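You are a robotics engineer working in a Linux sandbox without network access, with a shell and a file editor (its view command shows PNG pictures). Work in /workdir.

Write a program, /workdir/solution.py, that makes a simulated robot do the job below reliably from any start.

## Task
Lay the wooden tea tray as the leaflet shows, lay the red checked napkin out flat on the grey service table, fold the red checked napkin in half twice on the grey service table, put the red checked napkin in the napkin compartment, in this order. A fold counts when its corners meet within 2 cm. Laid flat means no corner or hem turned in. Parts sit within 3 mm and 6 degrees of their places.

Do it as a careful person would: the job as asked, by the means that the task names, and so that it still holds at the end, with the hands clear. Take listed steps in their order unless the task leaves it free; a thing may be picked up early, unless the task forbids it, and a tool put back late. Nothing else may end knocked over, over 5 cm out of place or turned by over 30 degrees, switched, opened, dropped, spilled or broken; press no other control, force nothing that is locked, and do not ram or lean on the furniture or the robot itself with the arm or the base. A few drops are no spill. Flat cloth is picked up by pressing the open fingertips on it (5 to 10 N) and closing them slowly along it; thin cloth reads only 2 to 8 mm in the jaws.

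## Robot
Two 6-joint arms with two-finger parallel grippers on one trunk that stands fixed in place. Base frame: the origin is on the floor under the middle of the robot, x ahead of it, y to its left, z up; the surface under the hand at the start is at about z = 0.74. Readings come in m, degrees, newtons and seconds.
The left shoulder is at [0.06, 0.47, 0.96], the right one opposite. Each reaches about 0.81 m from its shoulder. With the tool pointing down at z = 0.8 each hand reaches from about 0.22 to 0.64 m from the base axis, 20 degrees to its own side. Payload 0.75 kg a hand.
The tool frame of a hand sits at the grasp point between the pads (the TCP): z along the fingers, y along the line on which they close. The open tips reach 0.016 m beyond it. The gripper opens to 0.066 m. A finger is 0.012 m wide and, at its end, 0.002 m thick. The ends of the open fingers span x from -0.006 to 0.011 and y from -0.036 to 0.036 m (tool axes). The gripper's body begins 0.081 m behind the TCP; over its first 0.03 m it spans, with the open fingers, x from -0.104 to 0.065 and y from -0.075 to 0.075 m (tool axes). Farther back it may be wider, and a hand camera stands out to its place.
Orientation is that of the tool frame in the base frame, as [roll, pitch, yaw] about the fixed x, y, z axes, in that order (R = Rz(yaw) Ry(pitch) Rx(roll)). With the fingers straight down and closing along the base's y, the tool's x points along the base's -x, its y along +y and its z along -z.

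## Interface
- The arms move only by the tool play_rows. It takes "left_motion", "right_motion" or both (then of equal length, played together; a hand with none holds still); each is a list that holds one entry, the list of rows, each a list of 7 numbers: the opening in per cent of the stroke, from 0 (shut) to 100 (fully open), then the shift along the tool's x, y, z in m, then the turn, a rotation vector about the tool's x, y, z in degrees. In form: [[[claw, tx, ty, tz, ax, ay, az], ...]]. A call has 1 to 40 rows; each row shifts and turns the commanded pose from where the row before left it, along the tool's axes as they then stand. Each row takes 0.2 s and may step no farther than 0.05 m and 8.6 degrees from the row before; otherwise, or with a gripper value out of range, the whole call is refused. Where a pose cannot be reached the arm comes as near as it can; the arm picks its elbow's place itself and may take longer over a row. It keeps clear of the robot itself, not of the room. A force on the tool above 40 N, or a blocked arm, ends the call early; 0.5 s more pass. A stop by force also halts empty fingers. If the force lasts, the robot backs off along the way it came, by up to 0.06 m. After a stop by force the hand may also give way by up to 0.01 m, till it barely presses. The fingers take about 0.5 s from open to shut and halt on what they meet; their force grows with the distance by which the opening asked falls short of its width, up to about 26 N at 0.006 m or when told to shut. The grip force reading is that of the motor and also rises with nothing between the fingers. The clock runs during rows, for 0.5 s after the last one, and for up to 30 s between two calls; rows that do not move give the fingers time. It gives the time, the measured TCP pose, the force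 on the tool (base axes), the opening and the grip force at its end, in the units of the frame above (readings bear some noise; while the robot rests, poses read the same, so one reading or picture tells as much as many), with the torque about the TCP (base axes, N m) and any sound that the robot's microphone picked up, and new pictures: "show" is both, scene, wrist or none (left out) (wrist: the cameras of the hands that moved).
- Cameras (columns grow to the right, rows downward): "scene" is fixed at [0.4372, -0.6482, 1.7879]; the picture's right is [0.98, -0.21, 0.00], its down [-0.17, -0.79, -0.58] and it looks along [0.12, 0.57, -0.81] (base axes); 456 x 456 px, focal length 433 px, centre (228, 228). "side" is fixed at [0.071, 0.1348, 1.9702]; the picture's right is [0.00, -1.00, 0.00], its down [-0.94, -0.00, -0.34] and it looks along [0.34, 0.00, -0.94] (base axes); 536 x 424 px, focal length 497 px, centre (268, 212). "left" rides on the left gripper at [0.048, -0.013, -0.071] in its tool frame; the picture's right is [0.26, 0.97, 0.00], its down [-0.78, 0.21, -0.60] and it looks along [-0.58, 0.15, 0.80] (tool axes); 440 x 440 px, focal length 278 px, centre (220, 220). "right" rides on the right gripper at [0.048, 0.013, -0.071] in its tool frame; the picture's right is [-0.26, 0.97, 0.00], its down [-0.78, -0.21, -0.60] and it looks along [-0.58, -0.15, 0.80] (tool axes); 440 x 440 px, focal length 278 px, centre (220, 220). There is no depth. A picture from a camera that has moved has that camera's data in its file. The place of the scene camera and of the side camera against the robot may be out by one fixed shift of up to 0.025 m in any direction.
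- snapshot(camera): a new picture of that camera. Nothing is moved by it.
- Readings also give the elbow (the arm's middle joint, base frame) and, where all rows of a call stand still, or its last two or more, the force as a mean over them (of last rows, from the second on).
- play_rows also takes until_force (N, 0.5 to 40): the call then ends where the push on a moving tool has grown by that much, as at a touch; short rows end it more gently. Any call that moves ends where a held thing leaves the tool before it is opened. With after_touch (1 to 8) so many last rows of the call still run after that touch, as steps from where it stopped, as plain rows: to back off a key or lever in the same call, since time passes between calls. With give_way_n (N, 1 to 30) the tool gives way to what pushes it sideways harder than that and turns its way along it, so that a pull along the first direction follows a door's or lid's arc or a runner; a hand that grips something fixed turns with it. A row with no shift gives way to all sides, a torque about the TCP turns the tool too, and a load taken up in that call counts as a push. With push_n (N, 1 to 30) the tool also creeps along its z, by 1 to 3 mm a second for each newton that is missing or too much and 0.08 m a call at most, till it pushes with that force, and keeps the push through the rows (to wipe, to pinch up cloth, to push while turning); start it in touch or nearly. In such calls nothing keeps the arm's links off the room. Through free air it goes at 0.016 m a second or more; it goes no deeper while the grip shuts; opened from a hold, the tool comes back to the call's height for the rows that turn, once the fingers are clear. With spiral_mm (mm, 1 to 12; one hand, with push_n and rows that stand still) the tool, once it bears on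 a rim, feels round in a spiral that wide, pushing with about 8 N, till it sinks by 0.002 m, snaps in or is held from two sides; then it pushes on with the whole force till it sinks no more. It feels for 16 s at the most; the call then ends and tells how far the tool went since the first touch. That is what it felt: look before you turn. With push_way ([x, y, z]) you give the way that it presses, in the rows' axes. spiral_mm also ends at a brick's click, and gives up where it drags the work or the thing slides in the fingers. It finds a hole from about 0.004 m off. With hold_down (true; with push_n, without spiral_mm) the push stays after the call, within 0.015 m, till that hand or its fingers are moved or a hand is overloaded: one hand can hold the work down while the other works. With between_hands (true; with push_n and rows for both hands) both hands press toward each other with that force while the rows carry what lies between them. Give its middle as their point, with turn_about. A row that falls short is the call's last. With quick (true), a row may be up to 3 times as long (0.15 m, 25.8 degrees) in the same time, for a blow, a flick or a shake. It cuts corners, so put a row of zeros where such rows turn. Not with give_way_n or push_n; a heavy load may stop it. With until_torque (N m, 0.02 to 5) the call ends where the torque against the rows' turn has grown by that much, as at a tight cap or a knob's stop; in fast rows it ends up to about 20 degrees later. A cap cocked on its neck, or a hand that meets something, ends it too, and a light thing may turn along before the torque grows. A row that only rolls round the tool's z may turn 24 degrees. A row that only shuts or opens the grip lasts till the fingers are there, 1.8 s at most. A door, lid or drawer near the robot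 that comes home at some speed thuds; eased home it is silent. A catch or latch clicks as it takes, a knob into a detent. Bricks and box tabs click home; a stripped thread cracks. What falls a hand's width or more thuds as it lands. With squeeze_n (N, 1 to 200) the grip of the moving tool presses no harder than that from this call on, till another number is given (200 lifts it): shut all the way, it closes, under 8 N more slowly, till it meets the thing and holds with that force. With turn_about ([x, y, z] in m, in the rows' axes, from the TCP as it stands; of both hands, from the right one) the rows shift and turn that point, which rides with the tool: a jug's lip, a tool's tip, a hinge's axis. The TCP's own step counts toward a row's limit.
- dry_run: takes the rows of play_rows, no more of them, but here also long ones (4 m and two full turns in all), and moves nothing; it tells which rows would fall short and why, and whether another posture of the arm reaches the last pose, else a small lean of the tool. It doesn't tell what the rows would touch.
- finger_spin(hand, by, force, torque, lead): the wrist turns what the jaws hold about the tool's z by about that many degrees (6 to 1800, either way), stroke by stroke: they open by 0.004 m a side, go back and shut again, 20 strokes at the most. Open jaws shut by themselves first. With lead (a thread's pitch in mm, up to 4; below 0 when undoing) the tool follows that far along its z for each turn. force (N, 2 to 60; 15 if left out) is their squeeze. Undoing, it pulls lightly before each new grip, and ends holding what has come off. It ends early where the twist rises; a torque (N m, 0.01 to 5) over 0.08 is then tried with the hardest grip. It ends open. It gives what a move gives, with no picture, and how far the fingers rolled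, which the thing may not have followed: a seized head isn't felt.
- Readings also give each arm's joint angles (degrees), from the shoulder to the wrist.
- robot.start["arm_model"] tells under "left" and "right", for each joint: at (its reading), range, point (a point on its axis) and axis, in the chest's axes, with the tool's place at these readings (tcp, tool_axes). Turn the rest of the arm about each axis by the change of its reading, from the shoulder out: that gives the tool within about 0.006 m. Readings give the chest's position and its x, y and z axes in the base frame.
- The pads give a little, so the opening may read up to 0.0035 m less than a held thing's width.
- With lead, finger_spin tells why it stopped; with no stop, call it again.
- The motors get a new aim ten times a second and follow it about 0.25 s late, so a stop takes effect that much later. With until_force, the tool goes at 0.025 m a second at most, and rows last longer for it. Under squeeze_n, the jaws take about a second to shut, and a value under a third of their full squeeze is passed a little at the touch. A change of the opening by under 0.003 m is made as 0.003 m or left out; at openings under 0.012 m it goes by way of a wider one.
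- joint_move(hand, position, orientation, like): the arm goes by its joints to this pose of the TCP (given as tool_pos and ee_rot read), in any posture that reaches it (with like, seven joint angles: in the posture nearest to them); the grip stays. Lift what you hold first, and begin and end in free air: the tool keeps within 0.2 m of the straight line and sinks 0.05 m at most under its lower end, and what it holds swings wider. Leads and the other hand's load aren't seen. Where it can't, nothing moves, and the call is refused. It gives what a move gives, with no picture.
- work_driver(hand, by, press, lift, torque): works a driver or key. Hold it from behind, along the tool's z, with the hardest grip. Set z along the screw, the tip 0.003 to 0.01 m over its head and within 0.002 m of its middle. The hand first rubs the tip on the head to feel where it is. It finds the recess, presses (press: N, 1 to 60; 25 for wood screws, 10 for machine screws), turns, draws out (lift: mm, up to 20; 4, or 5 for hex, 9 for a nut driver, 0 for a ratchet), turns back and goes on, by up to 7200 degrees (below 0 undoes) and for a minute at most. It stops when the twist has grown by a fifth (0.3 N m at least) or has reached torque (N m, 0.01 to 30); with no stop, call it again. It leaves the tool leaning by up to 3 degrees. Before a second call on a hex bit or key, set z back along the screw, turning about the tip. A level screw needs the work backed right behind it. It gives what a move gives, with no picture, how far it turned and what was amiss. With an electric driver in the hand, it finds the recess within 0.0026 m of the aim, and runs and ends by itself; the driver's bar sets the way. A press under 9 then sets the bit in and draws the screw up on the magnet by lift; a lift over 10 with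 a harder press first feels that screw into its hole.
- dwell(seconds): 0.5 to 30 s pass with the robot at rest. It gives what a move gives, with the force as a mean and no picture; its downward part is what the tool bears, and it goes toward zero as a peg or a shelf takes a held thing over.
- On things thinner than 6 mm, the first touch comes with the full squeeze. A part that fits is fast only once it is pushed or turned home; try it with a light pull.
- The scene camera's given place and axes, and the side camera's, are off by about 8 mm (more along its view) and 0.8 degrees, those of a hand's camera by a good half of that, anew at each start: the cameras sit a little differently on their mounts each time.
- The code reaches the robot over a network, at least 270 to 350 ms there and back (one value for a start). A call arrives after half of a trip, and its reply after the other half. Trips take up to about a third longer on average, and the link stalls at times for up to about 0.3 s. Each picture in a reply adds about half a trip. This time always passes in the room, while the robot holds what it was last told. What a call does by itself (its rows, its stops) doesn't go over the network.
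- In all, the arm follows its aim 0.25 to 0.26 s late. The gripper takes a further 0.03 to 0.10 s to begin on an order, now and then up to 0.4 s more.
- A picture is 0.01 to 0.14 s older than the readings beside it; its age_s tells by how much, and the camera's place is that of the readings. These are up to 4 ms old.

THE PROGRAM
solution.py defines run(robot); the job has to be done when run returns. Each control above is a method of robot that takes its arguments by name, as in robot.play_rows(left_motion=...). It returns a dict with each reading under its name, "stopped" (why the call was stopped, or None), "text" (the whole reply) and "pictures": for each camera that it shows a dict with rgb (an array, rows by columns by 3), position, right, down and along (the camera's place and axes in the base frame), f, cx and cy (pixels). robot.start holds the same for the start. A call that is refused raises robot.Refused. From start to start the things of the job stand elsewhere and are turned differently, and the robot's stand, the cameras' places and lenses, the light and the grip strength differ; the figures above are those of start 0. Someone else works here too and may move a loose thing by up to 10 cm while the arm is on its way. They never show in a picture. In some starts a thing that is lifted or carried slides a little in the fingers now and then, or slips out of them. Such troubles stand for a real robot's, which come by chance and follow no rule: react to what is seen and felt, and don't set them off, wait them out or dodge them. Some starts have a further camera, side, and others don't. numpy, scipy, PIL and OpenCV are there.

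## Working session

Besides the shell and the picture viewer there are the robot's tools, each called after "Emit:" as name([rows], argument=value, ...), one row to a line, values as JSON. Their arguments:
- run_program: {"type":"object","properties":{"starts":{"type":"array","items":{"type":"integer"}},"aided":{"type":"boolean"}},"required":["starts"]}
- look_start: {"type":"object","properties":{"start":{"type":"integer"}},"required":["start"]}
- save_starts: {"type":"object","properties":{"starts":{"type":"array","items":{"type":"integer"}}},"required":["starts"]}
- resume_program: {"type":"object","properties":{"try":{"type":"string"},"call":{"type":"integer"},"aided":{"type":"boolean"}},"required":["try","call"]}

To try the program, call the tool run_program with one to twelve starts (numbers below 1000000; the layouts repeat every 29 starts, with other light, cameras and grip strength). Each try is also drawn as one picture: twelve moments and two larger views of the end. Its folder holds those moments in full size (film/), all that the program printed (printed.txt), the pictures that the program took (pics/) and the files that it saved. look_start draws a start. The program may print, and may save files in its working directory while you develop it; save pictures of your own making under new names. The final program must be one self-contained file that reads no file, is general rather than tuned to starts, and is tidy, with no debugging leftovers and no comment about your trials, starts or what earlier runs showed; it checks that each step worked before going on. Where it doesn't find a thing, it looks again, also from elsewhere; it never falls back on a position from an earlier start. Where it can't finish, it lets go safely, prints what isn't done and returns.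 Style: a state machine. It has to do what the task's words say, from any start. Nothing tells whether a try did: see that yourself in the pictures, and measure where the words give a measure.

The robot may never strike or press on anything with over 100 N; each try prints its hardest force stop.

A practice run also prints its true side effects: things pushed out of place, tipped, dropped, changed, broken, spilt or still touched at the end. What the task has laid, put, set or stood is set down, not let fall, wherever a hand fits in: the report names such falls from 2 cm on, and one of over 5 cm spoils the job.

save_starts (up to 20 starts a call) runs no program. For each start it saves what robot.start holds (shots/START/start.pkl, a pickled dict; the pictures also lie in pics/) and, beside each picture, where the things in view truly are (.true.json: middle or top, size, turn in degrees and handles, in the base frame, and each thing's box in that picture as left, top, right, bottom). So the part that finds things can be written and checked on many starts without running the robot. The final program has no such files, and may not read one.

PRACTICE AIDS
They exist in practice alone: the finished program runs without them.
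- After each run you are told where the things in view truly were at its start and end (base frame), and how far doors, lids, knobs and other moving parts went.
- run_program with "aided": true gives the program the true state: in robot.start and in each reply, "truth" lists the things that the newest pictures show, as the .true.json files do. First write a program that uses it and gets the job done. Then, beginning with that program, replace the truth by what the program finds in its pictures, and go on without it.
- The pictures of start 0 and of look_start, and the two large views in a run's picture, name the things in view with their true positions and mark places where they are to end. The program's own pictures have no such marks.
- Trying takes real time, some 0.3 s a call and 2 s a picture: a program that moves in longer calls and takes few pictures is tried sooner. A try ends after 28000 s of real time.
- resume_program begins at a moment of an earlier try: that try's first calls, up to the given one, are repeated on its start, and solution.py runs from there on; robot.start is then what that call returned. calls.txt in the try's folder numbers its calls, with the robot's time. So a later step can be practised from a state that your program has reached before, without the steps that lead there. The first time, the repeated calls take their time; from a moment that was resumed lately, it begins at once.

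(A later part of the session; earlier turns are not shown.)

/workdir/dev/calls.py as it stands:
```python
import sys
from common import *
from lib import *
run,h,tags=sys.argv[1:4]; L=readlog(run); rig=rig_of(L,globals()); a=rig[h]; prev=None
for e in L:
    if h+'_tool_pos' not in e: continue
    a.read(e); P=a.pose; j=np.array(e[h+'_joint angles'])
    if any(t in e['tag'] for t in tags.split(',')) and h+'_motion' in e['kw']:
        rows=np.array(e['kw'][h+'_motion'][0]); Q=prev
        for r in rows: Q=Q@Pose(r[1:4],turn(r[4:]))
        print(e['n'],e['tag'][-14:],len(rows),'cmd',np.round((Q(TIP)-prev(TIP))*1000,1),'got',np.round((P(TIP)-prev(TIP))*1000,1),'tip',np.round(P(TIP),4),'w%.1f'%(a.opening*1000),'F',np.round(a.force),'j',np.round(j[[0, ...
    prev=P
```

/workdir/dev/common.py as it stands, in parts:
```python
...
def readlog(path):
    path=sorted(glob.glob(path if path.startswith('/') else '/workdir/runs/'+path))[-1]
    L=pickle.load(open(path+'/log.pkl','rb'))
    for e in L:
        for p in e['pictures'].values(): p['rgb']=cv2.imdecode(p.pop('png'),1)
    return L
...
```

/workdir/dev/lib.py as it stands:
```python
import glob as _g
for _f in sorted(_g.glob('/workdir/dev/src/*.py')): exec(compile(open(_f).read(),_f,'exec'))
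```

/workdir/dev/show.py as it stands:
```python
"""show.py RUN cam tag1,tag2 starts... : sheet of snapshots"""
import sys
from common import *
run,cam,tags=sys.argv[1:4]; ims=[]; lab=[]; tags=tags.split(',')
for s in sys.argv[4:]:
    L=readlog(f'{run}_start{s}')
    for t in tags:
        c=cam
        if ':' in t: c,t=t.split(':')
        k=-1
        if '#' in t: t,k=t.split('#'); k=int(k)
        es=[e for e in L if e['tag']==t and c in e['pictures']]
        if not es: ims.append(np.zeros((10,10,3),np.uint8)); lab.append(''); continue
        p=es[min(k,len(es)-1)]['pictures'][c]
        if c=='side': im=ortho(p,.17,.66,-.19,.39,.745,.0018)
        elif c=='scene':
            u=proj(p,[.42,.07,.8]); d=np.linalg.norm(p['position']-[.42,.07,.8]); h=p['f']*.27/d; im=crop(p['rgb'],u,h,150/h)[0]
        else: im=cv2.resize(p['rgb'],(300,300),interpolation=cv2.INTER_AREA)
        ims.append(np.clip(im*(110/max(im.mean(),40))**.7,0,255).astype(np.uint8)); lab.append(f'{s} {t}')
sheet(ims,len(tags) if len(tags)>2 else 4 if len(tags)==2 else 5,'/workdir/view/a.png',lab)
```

Emit:
run_program(starts=[9,17,21,25,37,38,44,46,50,54,63,70], aided=true)

```text
start 9: the program ran to its end; ended at 174 s after 78 calls; force stops 0; side effects: none; picture: runs/017_start9/film.png
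truly, at the start (base frame, m): small steel teapot middle [0.533, 0.534, 0.78], turned -125.0 degrees; tea infuser middle [0.425, 0.307, 0.764], turned 35.0 degrees; teapot lid middle [0.285, 0.337, 0.755], turned 0.0 degrees; clay cup middle [0.36, 0.516, 0.771], turned 153.0 degrees; red checked napkin middle [0.439, 0.065, 0.74], its own corners [[0.236, 0.186, 0.741], [0.317, -0.126, 0.741], [0.631, -0.052, 0.741], [0.55, 0.261, 0.741]], 100% lying open; grey service table top [0.57, 0.09, 0.74], turned -90.0 degrees; napkin compartment top [0.369, -0.255, 0.746], turned -90.0 degrees; wooden tea tray middle [0.438, -0.255, 0.753], turned -90.0 degrees
truly, at the end (base frame, m): small steel teapot middle [0.533, 0.534, 0.78], turned -125.0 degrees; tea infuser middle [0.427, 0.312, 0.764], turned 42.0 degrees; teapot lid middle [0.285, 0.337, 0.755], turned 0.0 degrees; clay cup middle [0.36, 0.516, 0.771], turned 153.0 degrees; red checked napkin middle [0.382, -0.231, 0.751], its own corners [[0.296, -0.183, 0.747], [0.282, -0.186, 0.763], [0.274, -0.205, 0.749], [0.309, -0.183, 0.747]], 29% lying open; grey service table top [0.57, 0.09, 0.74], turned -90.0 degrees; napkin compartment top [0.369, -0.255, 0.746], turned -90.0 degrees; wooden tea tray middle [0.438, -0.255, 0.753], turned -90.0 degrees; locking collar middle [0.405, -0.82, 0.747], turned -90.0 degrees; arm hub middle [0.495, -0.775, 0.752], turned -90.0 degrees
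done | real 890

start 17: the program ran to its end; ended at 200 s after 92 calls; force stops 0; side effects: none; picture: runs/017_start17/film.png
truly, at the start (base frame, m): small steel teapot middle [0.604, 0.325, 0.78], turned -82.0 degrees; tea infuser middle [0.387, 0.353, 0.764], turned -89.0 degrees; teapot lid middle [0.368, 0.518, 0.755], turned 15.0 degrees; clay cup middle [0.497, 0.596, 0.771], turned 27.0 degrees; red checked napkin middle [0.412, 0.103, 0.74], its own corners [[0.209, 0.225, 0.74], [0.289, -0.088, 0.741], [0.604, -0.014, 0.741], [0.523, 0.299, 0.741]], 100% lying open; grey service table top [0.57, 0.09, 0.74], turned -90.0 degrees; napkin compartment top [0.369, -0.255, 0.746], turned -90.0 degrees; wooden tea tray middle [0.438, -0.255, 0.753], turned -90.0 degrees
truly, at the end (base frame, m): small steel teapot middle [0.604, 0.325, 0.78], turned -82.0 degrees; tea infuser middle [0.387, 0.353, 0.764], turned -89.0 degrees; teapot lid middle [0.368, 0.518, 0.755], turned 15.0 degrees; clay cup middle [0.497, 0.596, 0.771], turned 27.0 degrees; red checked napkin middle [0.363, -0.245, 0.75], its own corners [[0.283, -0.192, 0.747], [0.292, -0.153, 0.76], [0.275, -0.201, 0.752], [0.319, -0.173, 0.747]], 30% lying open; grey service table top [0.57, 0.09, 0.74], turned -90.0 degrees; napkin compartment top [0.369, -0.255, 0.746], turned -90.0 degrees; wooden tea tray middle [0.438, -0.255, 0.753], turned -90.0 degrees; locking collar middle [0.405, -0.82, 0.747], turned -90.0 degrees; arm hub middle [0.495, -0.775, 0.752], turned -90.0 degrees
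done | real 973

start 21: the program ran to its end; ended at 140 s after 67 calls; force stops 0; side effects: bt napkin is still touched; picture: runs/017_start21/film.png
truly, at the start (base frame, m): small steel teapot middle [0.552, 0.508, 0.78], turned -7.0 degrees; tea infuser middle [0.471, 0.34, 0.764], turned 47.0 degrees; teapot lid middle [0.632, 0.29, 0.755], turned 68.0 degrees; clay cup middle [0.289, 0.48, 0.771], turned 123.0 degrees; red checked napkin middle [0.453, 0.127, 0.74], its own corners [[0.279, 0.287, 0.741], [0.294, -0.035, 0.741], [0.617, -0.027, 0.741], [0.602, 0.296, 0.741]], 100% lying open; grey service table top [0.57, 0.09, 0.74], turned -90.0 degrees; napkin compartment top [0.369, -0.255, 0.746], turned -90.0 degrees; wooden tea tray middle [0.438, -0.255, 0.753], turned -90.0 degrees
truly, at the end (base frame, m): small steel teapot middle [0.552, 0.508, 0.78], turned -7.0 degrees; tea infuser middle [0.471, 0.34, 0.764], turned 47.0 degrees; teapot lid middle [0.632, 0.29, 0.755], turned 68.0 degrees; clay cup middle [0.289, 0.48, 0.771], turned 123.0 degrees; red checked napkin middle [0.391, 0.126, 0.744], its own corners [[0.303, 0.283, 0.741], [0.359, -0.032, 0.742], [0.36, -0.036, 0.741], [0.313, 0.279, 0.741]], 47% lying open; grey service table top [0.57, 0.09, 0.74], turned -90.0 degrees; napkin compartment top [0.369, -0.255, 0.746], turned -90.0 degrees; wooden tea tray middle [0.438, -0.255, 0.753], turned -90.0 degrees; tea tray leaflet middle [0.768, 0.002, 0.873], turned -86.0 degrees
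done | real 719

start 25: the program ran to its end; ended at 139 s after 66 calls; force stops 0; side effects: bt napkin is still touched; picture: runs/017_start25/film.png
truly, at the start (base frame, m): small steel teapot middle [0.621, 0.435, 0.78], turned 65.0 degrees; tea infuser middle [0.486, 0.322, 0.764], turned 172.0 degrees; teapot lid middle [0.316, 0.312, 0.755], turned 99.0 degrees; clay cup middle [0.493, 0.578, 0.771], turned -99.0 degrees; red checked napkin middle [0.468, 0.088, 0.74], its own corners [[0.337, 0.285, 0.741], [0.276, -0.033, 0.741], [0.592, -0.1, 0.741], [0.653, 0.217, 0.741]], 100% lying open; grey service table top [0.57, 0.09, 0.74], turned -90.0 degrees; napkin compartment top [0.369, -0.255, 0.746], turned -90.0 degrees; wooden tea tray middle [0.438, -0.255, 0.753], turned -90.0 degrees
truly, at the end (base frame, m): small steel teapot middle [0.621, 0.435, 0.78], turned 65.0 degrees; tea infuser middle [0.486, 0.322, 0.764], turned 172.0 degrees; teapot lid middle [0.316, 0.312, 0.755], turned 99.0 degrees; clay cup middle [0.493, 0.578, 0.771], turned -99.0 degrees; red checked napkin middle [0.38, 0.112, 0.743], its own corners [[0.288, 0.265, 0.741], [0.318, -0.044, 0.741], [0.311, -0.022, 0.741], [0.315, 0.275, 0.741]], 50% lying open; grey service table top [0.57, 0.09, 0.74], turned -90.0 degrees; napkin compartment top [0.369, -0.255, 0.746], turned -90.0 degrees; wooden tea tray middle [0.438, -0.255, 0.753], turned -90.0 degrees; tea tray leaflet middle [0.766, -0.18, 0.873], turned -101.0 degrees
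done | real 693

start 37: the program ran to its end; ended at 212 s after 92 calls; force stops 0; side effects: none; picture: runs/017_start37/film.png
truly, at the start (base frame, m): small steel teapot middle [0.56, 0.443, 0.78], turned 32.0 degrees; tea infuser middle [0.292, 0.388, 0.764], turned -69.0 degrees; teapot lid middle [0.387, 0.442, 0.755], turned -68.0 degrees; clay cup middle [0.42, 0.318, 0.771], turned -158.0 degrees; red checked napkin middle [0.433, 0.08, 0.741], its own corners [[0.254, 0.235, 0.741], [0.279, -0.087, 0.741], [0.601, -0.069, 0.744], [0.576, 0.253, 0.741]], 100% lying open; grey service table top [0.52, 0.04, 0.74], turned -90.0 degrees; napkin compartment top [0.319, -0.305, 0.746], turned -90.0 degrees; wooden tea tray middle [0.388, -0.305, 0.753], turned -90.0 degrees
truly, at the end (base frame, m): small steel teapot middle [0.56, 0.443, 0.78], turned 32.0 degrees; tea infuser middle [0.292, 0.388, 0.764], turned -69.0 degrees; teapot lid middle [0.387, 0.442, 0.755], turned -68.0 degrees; clay cup middle [0.421, 0.318, 0.771], turned -155.0 degrees; red checked napkin middle [0.323, -0.307, 0.751], its own corners [[0.252, -0.219, 0.747], [0.258, -0.225, 0.755], [0.252, -0.253, 0.755], [0.261, -0.221, 0.746]], 27% lying open; grey service table top [0.52, 0.04, 0.74], turned -90.0 degrees; napkin compartment top [0.319, -0.305, 0.746], turned -90.0 degrees; wooden tea tray middle [0.388, -0.305, 0.753], turned -90.0 degrees; arm hub middle [0.445, -0.825, 0.752], turned -90.0 degrees
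done | real 996

start 38: the program ran to its end; ended at 151 s after 58 calls; force stops 0; side effects: none; picture: runs/017_start38/film.png
truly, at the start (base frame, m): small steel teapot middle [0.533, 0.534, 0.78], turned -125.0 degrees; tea infuser middle [0.425, 0.307, 0.764], turned 35.0 degrees; teapot lid middle [0.285, 0.337, 0.755], turned 0.0 degrees; clay cup middle [0.36, 0.516, 0.771], turned 153.0 degrees; red checked napkin middle [0.439, 0.065, 0.74], its own corners [[0.236, 0.186, 0.741], [0.317, -0.126, 0.741], [0.631, -0.052, 0.741], [0.55, 0.261, 0.741]], 100% lying open; grey service table top [0.57, 0.09, 0.74], turned -90.0 degrees; napkin compartment top [0.369, -0.255, 0.746], turned -90.0 degrees; wooden tea tray middle [0.438, -0.255, 0.753], turned -90.0 degrees
truly, at the end (base frame, m): small steel teapot middle [0.533, 0.534, 0.78], turned -125.0 degrees; tea infuser middle [0.425, 0.307, 0.764], turned 35.0 degrees; teapot lid middle [0.285, 0.337, 0.755], turned 0.0 degrees; clay cup middle [0.36, 0.516, 0.771], turned 153.0 degrees; red checked napkin middle [0.369, -0.254, 0.75], its own corners [[0.29, -0.191, 0.747], [0.288, -0.163, 0.747], [0.278, -0.196, 0.747], [0.309, -0.191, 0.747]], 30% lying open; grey service table top [0.57, 0.09, 0.74], turned -90.0 degrees; napkin compartment top [0.369, -0.255, 0.746], turned -90.0 degrees; wooden tea tray middle [0.438, -0.255, 0.753], turned -90.0 degrees; locking collar middle [0.405, -0.82, 0.747], turned -90.0 degrees; arm hub middle [0.495, -0.775, 0.752], turned -90.0 degrees
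done | real 711

start 44: the program ran to its end; ended at 157 s after 77 calls; force stops 0; side effects: bt napkin is still touched; picture: runs/017_start44/film.png
truly, at the start (base frame, m): small steel teapot middle [0.591, 0.38, 0.78], turned -140.0 degrees; tea infuser middle [0.345, 0.328, 0.764], turned -103.0 degrees; teapot lid middle [0.457, 0.404, 0.755], turned -177.0 degrees; clay cup middle [0.439, 0.546, 0.771], turned 44.0 degrees; red checked napkin middle [0.467, 0.069, 0.74], its own corners [[0.267, 0.196, 0.741], [0.339, -0.119, 0.741], [0.655, -0.053, 0.746], [0.583, 0.262, 0.741]], 100% lying open; grey service table top [0.57, 0.09, 0.74], turned -90.0 degrees; napkin compartment top [0.369, -0.255, 0.746], turned -90.0 degrees; wooden tea tray middle [0.438, -0.255, 0.753], turned -90.0 degrees
truly, at the end (base frame, m): small steel teapot middle [0.591, 0.38, 0.78], turned -140.0 degrees; tea infuser middle [0.345, 0.328, 0.764], turned -103.0 degrees; teapot lid middle [0.457, 0.404, 0.755], turned -177.0 degrees; clay cup middle [0.439, 0.546, 0.771], turned 44.0 degrees; red checked napkin middle [0.391, 0.127, 0.743], its own corners [[0.316, 0.29, 0.741], [0.358, -0.027, 0.742], [0.331, -0.039, 0.741], [0.314, 0.282, 0.741]], 48% lying open; grey service table top [0.57, 0.09, 0.74], turned -90.0 degrees; napkin compartment top [0.369, -0.255, 0.746], turned -90.0 degrees; wooden tea tray middle [0.438, -0.255, 0.753], turned -90.0 degrees; tea tray leaflet middle [0.745, -0.227, 0.873], turned -87.0 degrees
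done | real 790

start 46: the program ran to its end; ended at 155 s after 77 calls; force stops 0; side effects: bt napkin is still touched; picture: runs/017_start46/film.png
truly, at the start (base frame, m): small steel teapot middle [0.604, 0.325, 0.78], turned -82.0 degrees; tea infuser middle [0.387, 0.353, 0.764], turned -89.0 degrees; teapot lid middle [0.368, 0.518, 0.755], turned 15.0 degrees; clay cup middle [0.497, 0.596, 0.771], turned 27.0 degrees; red checked napkin middle [0.412, 0.103, 0.74], its own corners [[0.209, 0.225, 0.74], [0.289, -0.088, 0.741], [0.604, -0.014, 0.741], [0.523, 0.299, 0.741]], 100% lying open; grey service table top [0.57, 0.09, 0.74], turned -90.0 degrees; napkin compartment top [0.369, -0.255, 0.746], turned -90.0 degrees; wooden tea tray middle [0.438, -0.255, 0.753], turned -90.0 degrees
truly, at the end (base frame, m): small steel teapot middle [0.604, 0.325, 0.78], turned -82.0 degrees; tea infuser middle [0.387, 0.353, 0.764], turned -89.0 degrees; teapot lid middle [0.368, 0.518, 0.755], turned 15.0 degrees; clay cup middle [0.497, 0.596, 0.771], turned 27.0 degrees; red checked napkin middle [0.387, 0.093, 0.744], its own corners [[0.279, 0.229, 0.741], [0.372, -0.076, 0.741], [0.326, -0.066, 0.741], [0.307, 0.255, 0.741]], 51% lying open; grey service table top [0.57, 0.09, 0.74], turned -90.0 degrees; napkin compartment top [0.369, -0.255, 0.746], turned -90.0 degrees; wooden tea tray middle [0.438, -0.255, 0.753], turned -90.0 degrees; tea tray leaflet middle [0.781, -0.093, 0.873], turned -87.0 degrees
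done | real 867

start 50: the program ran to its end; ended at 141 s after 64 calls; force stops 0; side effects: none; picture: runs/017_start50/film.png
truly, at the start (base frame, m): small steel teapot middle [0.552, 0.508, 0.78], turned -7.0 degrees; tea infuser middle [0.471, 0.34, 0.764], turned 47.0 degrees; teapot lid middle [0.632, 0.29, 0.755], turned 68.0 degrees; clay cup middle [0.289, 0.48, 0.771], turned 123.0 degrees; red checked napkin middle [0.453, 0.127, 0.74], its own corners [[0.279, 0.287, 0.741], [0.294, -0.035, 0.741], [0.617, -0.027, 0.741], [0.602, 0.296, 0.741]], 100% lying open; grey service table top [0.57, 0.09, 0.74], turned -90.0 degrees; napkin compartment top [0.369, -0.255, 0.746], turned -90.0 degrees; wooden tea tray middle [0.438, -0.255, 0.753], turned -90.0 degrees; tea tray leaflet middle [0.768, 0.002, 0.873], turned -86.0 degrees
truly, at the end (base frame, m): small steel teapot middle [0.552, 0.508, 0.78], turned -7.0 degrees; tea infuser middle [0.471, 0.34, 0.764], turned 47.0 degrees; teapot lid middle [0.632, 0.29, 0.755], turned 68.0 degrees; clay cup middle [0.289, 0.48, 0.771], turned 123.0 degrees; red checked napkin middle [0.377, 0.121, 0.747], its own corners [[0.305, 0.138, 0.742], [0.285, 0.122, 0.749], [0.282, 0.085, 0.741], [0.314, 0.136, 0.741]], 30% lying open; grey service table top [0.57, 0.09, 0.74], turned -90.0 degrees; napkin compartment top [0.369, -0.255, 0.746], turned -90.0 degrees; wooden tea tray middle [0.438, -0.255, 0.753], turned -90.0 degrees; tea tray leaflet middle [0.768, 0.002, 0.873], turned -86.0 degrees
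done | real 701

start 54: the program ran to its end; ended at 188 s after 82 calls; force stops 0; side effects: none; picture: runs/017_start54/film.png
truly, at the start (base frame, m): small steel teapot middle [0.621, 0.435, 0.78], turned 65.0 degrees; tea infuser middle [0.486, 0.322, 0.764], turned 172.0 degrees; teapot lid middle [0.316, 0.312, 0.755], turned 99.0 degrees; clay cup middle [0.493, 0.578, 0.771], turned -99.0 degrees; red checked napkin middle [0.468, 0.088, 0.74], its own corners [[0.337, 0.285, 0.741], [0.276, -0.033, 0.741], [0.592, -0.1, 0.741], [0.653, 0.217, 0.741]], 100% lying open; grey service table top [0.57, 0.09, 0.74], turned -90.0 degrees; napkin compartment top [0.369, -0.255, 0.746], turned -90.0 degrees; wooden tea tray middle [0.438, -0.255, 0.753], turned -90.0 degrees
truly, at the end (base frame, m): small steel teapot middle [0.621, 0.435, 0.78], turned 65.0 degrees; tea infuser middle [0.486, 0.322, 0.764], turned 172.0 degrees; teapot lid middle [0.316, 0.312, 0.755], turned 99.0 degrees; clay cup middle [0.493, 0.578, 0.771], turned -99.0 degrees; red checked napkin middle [0.375, -0.262, 0.752], its own corners [[0.301, -0.196, 0.747], [0.347, -0.14, 0.757], [0.301, -0.216, 0.765], [0.352, -0.179, 0.747]], 26% lying open; grey service table top [0.57, 0.09, 0.74], turned -90.0 degrees; napkin compartment top [0.369, -0.255, 0.746], turned -90.0 degrees; wooden tea tray middle [0.438, -0.255, 0.753], turned -90.0 degrees; locking collar middle [0.405, -0.82, 0.747], turned -90.0 degrees; arm hub middle [0.495, -0.775, 0.752], turned -90.0 degrees
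done | real 916

start 63: the program ran to its end; ended at 157 s after 79 calls; force stops 0; side effects: bt napkin is still touched; picture: runs/017_start63/film.png
truly, at the start (base frame, m): small steel teapot middle [0.539, 0.492, 0.78], turned -147.0 degrees; tea infuser middle [0.452, 0.294, 0.764], turned 158.0 degrees; teapot lid middle [0.654, 0.266, 0.755], turned 89.0 degrees; clay cup middle [0.313, 0.293, 0.771], turned 84.0 degrees; red checked napkin middle [0.437, 0.047, 0.741], its own corners [[0.22, 0.139, 0.741], [0.346, -0.134, 0.779], [0.644, -0.043, 0.741], [0.521, 0.255, 0.741]], 100% lying open; grey service table top [0.57, 0.09, 0.74], turned -90.0 degrees; napkin compartment top [0.369, -0.255, 0.746], turned -90.0 degrees; wooden tea tray middle [0.438, -0.255, 0.753], turned -90.0 degrees
truly, at the end (base frame, m): small steel teapot middle [0.539, 0.492, 0.78], turned -147.0 degrees; tea infuser middle [0.482, 0.314, 0.764], turned 179.0 degrees; teapot lid middle [0.654, 0.266, 0.755], turned 89.0 degrees; clay cup middle [0.313, 0.293, 0.771], turned 84.0 degrees; red checked napkin middle [0.388, 0.116, 0.744], its own corners [[0.303, 0.27, 0.755], [0.359, -0.041, 0.744], [0.333, -0.049, 0.741], [0.311, 0.272, 0.744]], 48% lying open; grey service table top [0.57, 0.09, 0.74], turned -90.0 degrees; napkin compartment top [0.369, -0.255, 0.746], turned -90.0 degrees; wooden tea tray middle [0.438, -0.255, 0.753], turned -90.0 degrees; tea tray leaflet middle [0.743, -0.151, 0.873], turned -94.0 degrees
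done | real 776

start 70: the program ran to its end; ended at 141 s after 58 calls; force stops 0; side effects: none; picture: runs/017_start70/film.png
truly, at the start (base frame, m): small steel teapot middle [0.331, 0.482, 0.78], turned 155.0 degrees; tea infuser middle [0.491, 0.342, 0.764], turned 35.0 degrees; teapot lid middle [0.369, 0.279, 0.755], turned -64.0 degrees; clay cup middle [0.28, 0.373, 0.771], turned -2.0 degrees; red checked napkin middle [0.395, 0.083, 0.74], its own corners [[0.233, 0.255, 0.741], [0.226, -0.068, 0.741], [0.548, -0.082, 0.741], [0.556, 0.241, 0.741]], 100% lying open; grey service table top [0.52, 0.09, 0.74], turned -90.0 degrees; napkin compartment top [0.319, -0.255, 0.746], turned -90.0 degrees; wooden tea tray middle [0.388, -0.255, 0.753], turned -90.0 degrees; tea tray leaflet middle [0.727, -0.086, 0.873], turned -83.0 degrees
truly, at the end (base frame, m): small steel teapot middle [0.331, 0.482, 0.78], turned 155.0 degrees; tea infuser middle [0.491, 0.342, 0.764], turned 35.0 degrees; teapot lid middle [0.369, 0.279, 0.755], turned -64.0 degrees; clay cup middle [0.28, 0.373, 0.771], turned -2.0 degrees; red checked napkin middle [0.32, -0.257, 0.75], its own corners [[0.239, -0.181, 0.747], [0.237, -0.193, 0.756], [0.241, -0.201, 0.753], [0.25, -0.182, 0.747]], 26% lying open; grey service table top [0.52, 0.09, 0.74], turned -90.0 degrees; napkin compartment top [0.319, -0.255, 0.746], turned -90.0 degrees; wooden tea tray middle [0.388, -0.255, 0.753], turned -90.0 degrees; arm hub middle [0.445, -0.775, 0.752], turned -90.0 degrees; locking collar middle [0.355, -0.82, 0.747], turned -90.0 degrees
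done | real 718
```

```bash
cd /workdir/runs; for k in 9 17 37 38 50 54 70 21 25 44 46 63; do echo "== $k"; grep -v "^start\|^F1 done\|^F2 done\|^R F1\|^  down\|^  press\|^  shut\|^  lifted r\|^done\|^C up" 017_start$k/out.txt | tr -s ' ' | cut -c1-130; done
```

```text
== 9
('right', 0.024, 0.05, 0.005)
F1 [-9. 4. 0.] [-1. 5. 1.] c2 [ 0.305 -0.037 0.741]
 pinch left lean 18 clr 101 [ -1.1 -10. ] E 5 outer 3 w 1.6 
 M w 0.0016 depth 156
 pinch right lean 12 clr 0 [ 0.6 -1.3 2. 7.6] E 3 outer -10 w 4.4 
 lifted w 0.0044 [-19. -5. -1.] [-23. -6. -4.] left end [-8. 4.] False
 pinch right lean 12 clr -4 [3.5 2.4 3.3 7.1] E 4 outer -7 w 4.8 
 lifted w 0.0044 [-19. -6. 1.] [-22. -7. -3.] left end [-8. 4.] True
 ! up -22 
 ! flip -22 
C low c3 [0.33 0.198] -8,5,1 -8,-46,3 -12,-43,2 | max 51 top 0.775 hand [ 2. -34. 9.] w 16 44
 ! open -7 
 ! out -7 
C F2 done c3 [0.31 0.136] -11,-2,0 -17,-13,15 2,-48,16 | max 51 top 0.782
R C done 5,11 -10,8 -17,-11 18,11 | max 41 top 0.783
== 17
('left', 0.024, 0.05, 0.005)
F1 [-7. 5. 0.] [-1. 6. 1.] c2 [ 0.302 -0.056 0.741]
 pinch right lean 12 clr 192 [-1.1 -6.1] E 5 outer 3 w 3.4 
 M w 0.002 depth 161
 pinch left lean 12 clr -2 [ -2.1 -4.7 -4.7 -11. ] E 3 outer -15 w 2.0 
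 lifted w 0.0017 [-7. -2. 1.] [-19. -2. 1.] left end [-14. -2.] False
 pinch left lean 12 clr -16 [-0. 0.3 0. -8.6] E 1 outer 12 w 2.8 
 lifted w 0.0022 [-23. -17. 4.] [-33. -39. -7.] left end [-25. -17.] False
 pinch left lean 12 clr -7 [ 0.9 0.9 -1.3 -7.4] E -3 outer -3 w 4.5 
 lifted w 0.0025 [-12. -3. 7.] [-13. -2. 16.] left end [-35. -27.] True
 ! up -12 
 ! flip -13 
C low c3 [0.283 0.133] -39,-21,0 -9,-67,20 -10,-63,28 | max 70 top 0.777 hand [ 3. -62. 13.] w 25 20
 ! open -16 
 ! out -16 
C F2 done c3 [0.29 0.136] -41,-16,0 -21,-34,25 -20,-21,14 | max 47 top 0.776
R C done -14,-5 -5,34 -22,-14 22,14 | max 52 top 0.774
== 37
('right', 0.0125, 0.04, 0.005)
F1 [-24. 21. 1.] [-3. 4. 1.] c2 [ 0.298 -0.031 0.741]
 pinch left lean 16 clr 103 [ 0.4 -10. ] E 4 outer 6 w 2.6 
 M w 0.0026 depth 160
 pinch right lean 12 clr 11 [0.8 0.4 3. 6.85] E -0 outer -11 w 1.6 
 lifted w 0.0016 [-22. -2. 8.] [-19. -17. -25.] left end [-23. 22.] False
 pinch right lean 12 clr 8 [-1. -2. 0.5 7.55] E -4 outer -14 w 2.9 
 lifted w 0.0016 [-24. -3. 12.] [-26. -17. -19.] left end [-23. 22.] False
 pinch right lean 12 clr 11 [ 0.1 -1.5 2. 7.65] E -6 outer -16 w 9.0 
 lifted w 0.0016 [-19. -1. 26.] [-15. -1. 5.] left end [-23. 22.] True
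 ! up -3 
 ! flip -3 
C low c3 [0.342 0.176] -23,23,1 -4,-42,34 -1,-31,16 | max 75 top 0.781 hand [ 14. -26. 13.] w 26 16
 ! open 9 
 ! out 9 
C F2 done c3 [0.329 0.138] -27,15,1 -18,21,8 -11,-11,7 | max 33 top 0.784
R C done -5,18 2,12 -5,-16 5,16 | max 35 top 0.782
== 38
('left', 0.0125, 0.04, 0.005)
F1 [-16. 2. 0.] [-5. 2. 0.] c2 [ 0.3 -0.046 0.741]
 pinch right lean 12 clr 191 [-0.1 -9.4] E 2 outer 1 w 1.9 
 M w 0.0018 depth 162
 pinch left lean 12 clr 11 [-0.6 -1.7 -1.9 -6.55] E -0 outer -10 w 3.4 
 lifted w 0.0018 [-7. -1. 19.] [-15. 0. 10.] left end [-18. -2.] True
 ! up 9 
 ! flip 9 
C low c3 [0.294 0.113] -18,-5,0 6,-24,30 -3,-26,23 | max 43 top 0.771 hand [ 10. -29. 11.] w 18 18
 ! open 11 
 ! out 11 
C F2 done c3 [0.289 0.101] -18,-3,0 -3,-16,37 -4,-30,23 | max 42 top 0.778
R C done -4,3 -6,30 -15,-3 16,3 | max 35 top 0.767
== 50
('right', 0.045, 0.045, 0.002)
F1 [-8. 7. 0.] [-9. 7. 0.] c2 [ 0.305 -0.032 0.741]
 pinch left lean 17 clr 101 [ 0.1 -11.3] E 6 outer 1 w 4.4 
 M w 0.002 depth 158
 pinch right lean 12 clr -13 [ 3.1 -6.7] E 8 outer 5 w 1.6 
 lifted w 0.0016 [-15. 1. -2.] [-12. -38. -14.] left end [-7. 7.] False
 pinch right lean 12 clr -14 [-1.3 -9.5] E 22 outer 1 w 2.2 
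 lifted w 0.0022 [-14. 2. 13.] [-23. 8. 22.] left end [-8. 6.] True
 ! up -16 
 ! flip -16 
C low c3 [0.316 0.154] -8,6,0 20,-25,24 -4,-35,26 | max 49 top 0.793 hand [ 34. -25. 10.] w 20 22
 ! open -11 
 ! out -11 
C F2 done c3 [0.314 0.136] -9,2,1 -29,-14,8 -32,-51,0 | max 60 top 0.783
no pinch3
== 54
('left', 0.045, 0.045, 0.002)
F1 [-8. 4. 0.] [-1. 4. 1.] c2 [ 0.299 -0.049 0.741]
 pinch right lean 10 clr 190 [ 1. -4.2] E 4 outer -2 w 2.9 
 M w 0.0026 depth 160
 pinch left lean 12 clr -1 [ -4.6 -17.1] E 1 outer -1 w 3.6 
 lifted w 0.0029 [ -8. -5. -12.] [-22. -33. -13.] left end [-10. 0.] False
 pinch left lean 12 clr -7 [ -0.9 -10.2] E -2 outer 0 w 2.6 
 lifted w 0.0026 [-15. -10. 5.] [-24. -8. -3.] left end [-29. -20.] False
 pinch left lean 12 clr -10 [ 1. -11.] E -3 outer -2 w 3.9 
 lifted w 0.0031 [-20. -5. -1.] [-24. -9. -2.] left end [-41. -32.] True
 ! up -11 
 ! flip -11 
C low c3 [0.292 0.147] -45,-24,0 -28,-71,15 -34,-73,14 | max 82 top 0.783 hand [ -6. -68. 12.] w 29 26
 ! open -13 
 ! out -13 
C F2 done c3 [0.306 0.147] -51,-14,0 -46,-55,11 -53,-51,9 | max 74 top 0.774
R C done -26,2 20,57 -26,-18 25,19 | max 89 top 0.778
== 70
('left', 0.032, 0.06, 0.006)
F1 [-11. 3. -1.] [1. 3. 1.] c2 [ 0.301 -0.051 0.741]
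 pinch right lean 13 clr 191 [ 1.9 -4.6] E 3 outer 3 w 3.8 
 M w 0.0019 depth 163
 pinch left lean 12 clr 11 [-0.5 -0.8 -1.1 -7.8] E 1 outer -10 w 3.2 
 lifted w 0.003 [-16. -0. 4.] [-16. -1. 6.] left end [-11. 1.] True
 ! up 8 
 ! flip 8 
C low c3 [0.282 0.134] -10,3,0 0,-59,20 0,-58,23 | max 66 top 0.775 hand [ 14. -58. 14.] w 30 19
 ! open 2 
 ! out 2 
C F2 done c3 [0.28 0.131] -11,3,0 -12,-17,17 -3,-60,20 | max 67 top 0.772
R C done -7,11 -9,-2 -5,-10 5,10 | max 22 top 0.789
== 21
('right', 0.045, 0.045, 0.002)
F1 [-11. 5. 0.] [-6. 4. 0.] c2 [ 0.303 -0.03 0.741]
 pinch left lean 18 clr 101 [ -1.9 -12.2] E 4 outer -2 w 6.2 
 M w 0.0024 depth 159
 pinch right lean 12 clr -11 [ 3.4 -5.5] E -0 outer 3 w 0.0 
 lifted w 0.0 [ -9. -41. -17.] [ -2. -41. -17.] left end [-10. 4.] False
 pinch right lean 12 clr -13 [ 1.9 -7.6] E -0 outer 3 w 0.0 
 lifted w 0.0 [-17. -43. -18.] [-11. -44. -18.] left end [-11. 4.] False
 pinch right lean 12 clr -14 [ 3.7 -6.6] E 4 outer 5 w 0.0 
 lifted w 0.0 [-13. -39. -13.] [-11. -42. -14.] left end [-10. 4.] False
== 25
('left', 0.045, 0.045, 0.002)
F1 [-7. 2. 0.] [1. 1. 1.] c2 [ 0.299 -0.043 0.741]
 pinch right lean 12 clr 189 [ 1.9 -4. ] E 2 outer -1 w 3.0 
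 M w 0.0027 depth 162
 pinch left lean 12 clr 4 [ -1.3 -12.7] E 1 outer 1 w 2.7 
 lifted w 0.0024 [-12. -7. -6.] [-21. -23. -17.] left end [-8. 2.] False
 pinch left lean 12 clr 2 [-0.3 -9.9] E -7 outer -4 w 2.1 
 lifted w 0.0021 [-23. -2. 8.] [-27. -28. -17.] left end [-27. -9.] False
 pinch left lean 12 clr 0 [ -1.3 -10.7] E -19 outer -18 w 4.5 
 lifted w 0.0018 [-12. -5. -7.] [-23. -23. -17.] left end [-28. -10.] False
== 44
('right', 0.024, 0.05, 0.005)
F1 [ 3. 10. 0.] [-5. 9. 0.] c2 [ 0.301 -0.029 0.741]
 pinch left lean 16 clr 102 [ -2. -15.6] E 9 outer 1 w 1.8 
 M w 0.0018 depth 160
 pinch right lean 12 clr -20 [2.8 2.6 9.4 9.2] E 12 outer 14 w 0.0 
 lifted w 0.0 [-20. -34. -17.] [-45. -44. -18.] left end [2. 7.] False
 pinch right lean 12 clr -18 [ 2.3 2.2 13.3 8.4] E 12 outer 18 w 0.0 
 lifted w 0.0 [-15. -36. -24.] [-41. -48. -25.] left end [2. 8.] False
 pinch right lean 12 clr -20 [ 0.1 -0.2 11.1 7.1] E 12 outer 16 w 0.0 
 lifted w 0.0 [-18. -33. -18.] [-44. -45. -19.] left end [2. 8.] False
== 46
('left', 0.024, 0.05, 0.005)
F1 [-7. 3. 1.] [9. 2. 1.] c2 [ 0.318 -0.058 0.741]
 pinch right lean 15 clr 191 [ 0.3 -5.4] E 1 outer 1 w 7.3 
 M w 0.007 depth 154
 pinch left lean 12 clr -13 [-2.8 -1.3 1.8 -4.7] E -4 outer 9 w 0.0 
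 lifted w 0.0 [-15. -49. -15.] [-43. -47. -16.] left end [-8. -2.] False
 pinch left lean 14 clr -6 [ 0.8 0.6 1.4 -8.4] E -5 outer -1 w 3.2 
 lifted w 0.0018 [-13. -11. -9.] [-44. -41. -16.] left end [-18. -17.] False
 pinch left lean 13 clr -14 [-1.2 0.1 2. -5.2] E -12 outer 7 w 0.0 
 lifted w 0.0 [ -4. -56. -13.] [-50. -46. -13.] left end [-28. -26.] False
== 63
('right', 0.032, 0.06, 0.006)
F1 [-5. -3. 13.] [-1. 5. 2.] c2 [ 0.306 -0.037 0.741]
 pinch left lean 20 clr 101 [-0.1 -9.7] E 5 outer 4 w 3.4 
 M w 0.0027 depth 162
 pinch right lean 12 clr -18 [ 0.8 2. 12.3 7.3] E 7 outer 19 w 0.0 
 lifted w 0.0 [-14. -49. -15.] [-43. -57. -17.] left end [-7. -3.] False
 pinch right lean 12 clr -16 [ 3.1 3.7 13.7 10.7] E 8 outer 21 w 0.0 
 lifted w 0.0 [-20. -50. -14.] [-48. -58. -17.] left end [-7. -3.] False
 pinch right lean 12 clr -15 [ 3. 2.1 15. 8.9] E 8 outer 22 w 0.0 
 lifted w 0.0 [-14. -52. -20.] [-41. -61. -22.] left end [-7. -2.] False
```

```bash
cd /workdir/dev; python3 show.py 017 scene "up,low,right:flip,right:open,right:out,right:F2 done" 9 37 38 70
```

```text
(no output)
```

View /workdir/view/a.png

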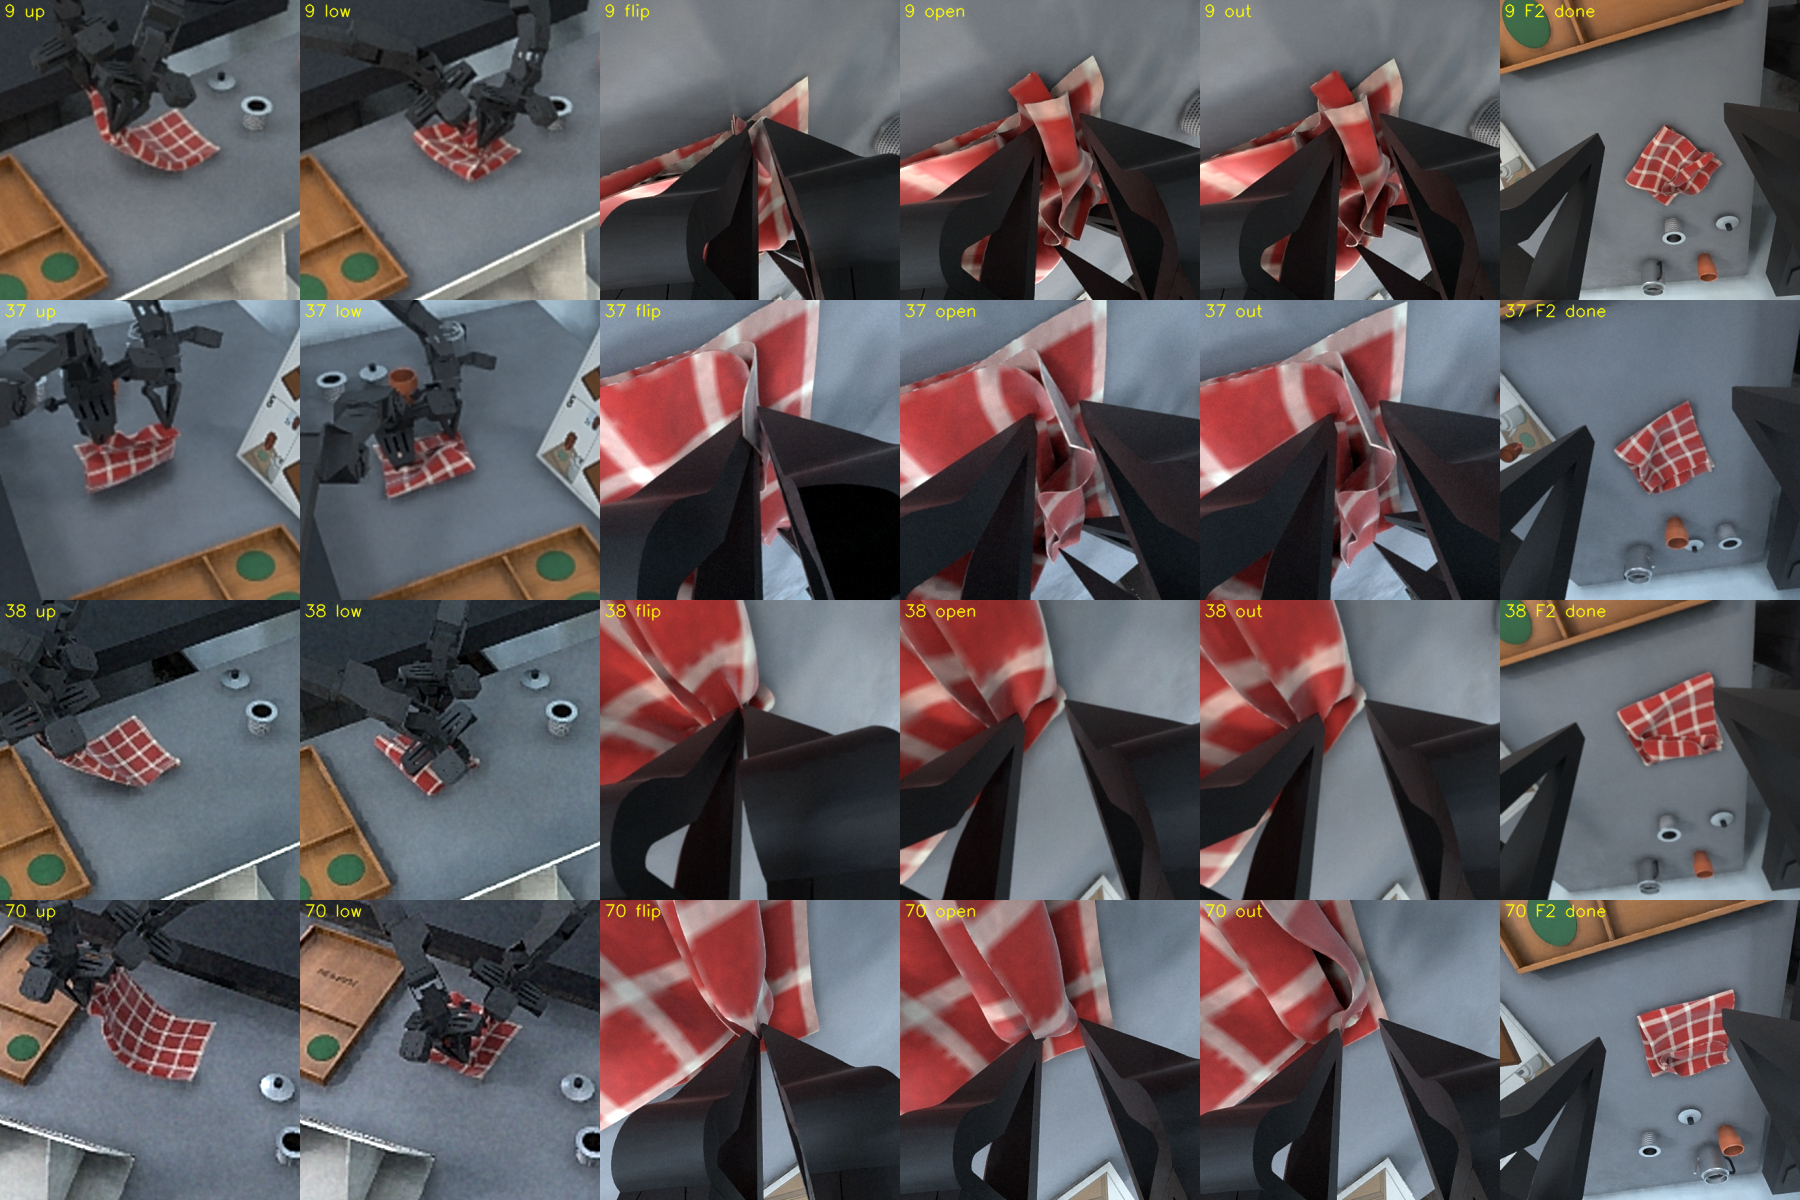

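```bash
cd /workdir/dev; python3 - <<'E'
from common import *
for k in (9,37,38,70,21,44):
    L=readlog(f'017_start{k}')
    for e in L:
        t=[l for l in e['text'].split('\n') if 'short' in l or 'reach' in l or 'meet' in l]
        if e.get('stopped') or (t and e['tag'] in('out','open','flip','up')): print(k,e['n'],e['tag'],e.get('stopped'),[x[:230] for x in t][:1])
L=readlog('017_start70'); print([e for e in L if e['tag']=='out'][0]['text'][:700])
E
python3 calls.py 017_start70 left out,open | cut -c1-220;python3 calls.py 017_start9 right out,open | cut -c1-220
```

```text
9 62 out None ['right hand out of reach, approached as far as the arm can: row 2 (row 2: joint 2 at its end (1 is at the shoulder); short by 0.011 m and 1.0 degrees)']
37 76 out None ['right hand out of reach, approached as far as the arm can: row 2 (row 2: joint 2 at its end (1 is at the shoulder); short by 0.01 m and 0.0 degrees)']
38 43 out None ['right hand out of reach, approached as far as the arm can: row 2 (row 2: joint 2 at its end (1 is at the shoulder); short by 0.01 m and 0.0 degrees)']
70 43 out None ['right hand out of reach, approached as far as the arm can: row 3 (row 3: joint 2 at its end (1 is at the shoulder); short by 0.009 m and 0.0 degrees)']
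time: 100.2
left_tool_pos: [0.2909, 0.0894, 0.7692]
left_ee_rot: [-162.4, 8.9, 179.7]
left_wrist_force: [2.3, -3.8, -2.3]
left_wrist_torque: [0.1, 0.06, -0.01]
left_grip_width: 0.0219
left_finger_force: 0.0
left_joint angles: [57.8, 28.5, 0.0, 114.0, 7.1, 18.1, 49.6]
left_elbow: [0.1639, 0.3049, 1.195]
right_tool_pos: [0.4151, 0.1031, 0.7864]
right_ee_rot: [151.6, -1.8, 178.4]
right_wrist_force: [-8.5, -10.7, 3.4]
right_wrist_torque: [0.12, -0.03, -0.01]
right_grip_width: 0.0219
right_finger_force: 0.1
right_joint angles: [53.2, 69.0, 0.0, 30.6, 20.3, 59.1, 48.0]
right_elbow: [0.2411, -0.2291, 1.0118]
right hand out of reach, approached as far as the arm can: row 3 (row 3: joint 2 at its end
42 open 2 cmd [-1.7 -7.7 -1. ] got [-2.6 -5.7 -3.5] tip [0.2936 0.0704 0.7511] w22.1 F [-2.  3.  2.] j [ 59.  31. 110.   5.  20.  53.]   
43 out 21 cmd [  9.3  43.6 143. ] got [ 0.2 20.5  4.4] tip [0.2938 0.091  0.7555] w21.9 F [ 2. -4. -2.] j [ 58.  28. 114.   7.  18.  50.]   ['right hand out of reach, approached as far as the arm can: row 3 (row 3: joint
61 open 2 cmd [-5.1 11.7  9.1] got [9.6 2.5 3.2] tip [0.3412 0.1663 0.7533] w22.4 F [ -6. -13.   4.] j [63. 68. 38. 10. 45. 65.]   
62 out 21 cmd [-33.9  24.1 147.2] got [-2.8  8.5  0.7] tip [0.3384 0.1749 0.7539] w22.4 F [-5. -9.  2.] j [64. 70. 33.  9. 47. 65.]   ['right hand out of reach, approached as far as the arm can: row 2 (row 2: joint 2 at 
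```

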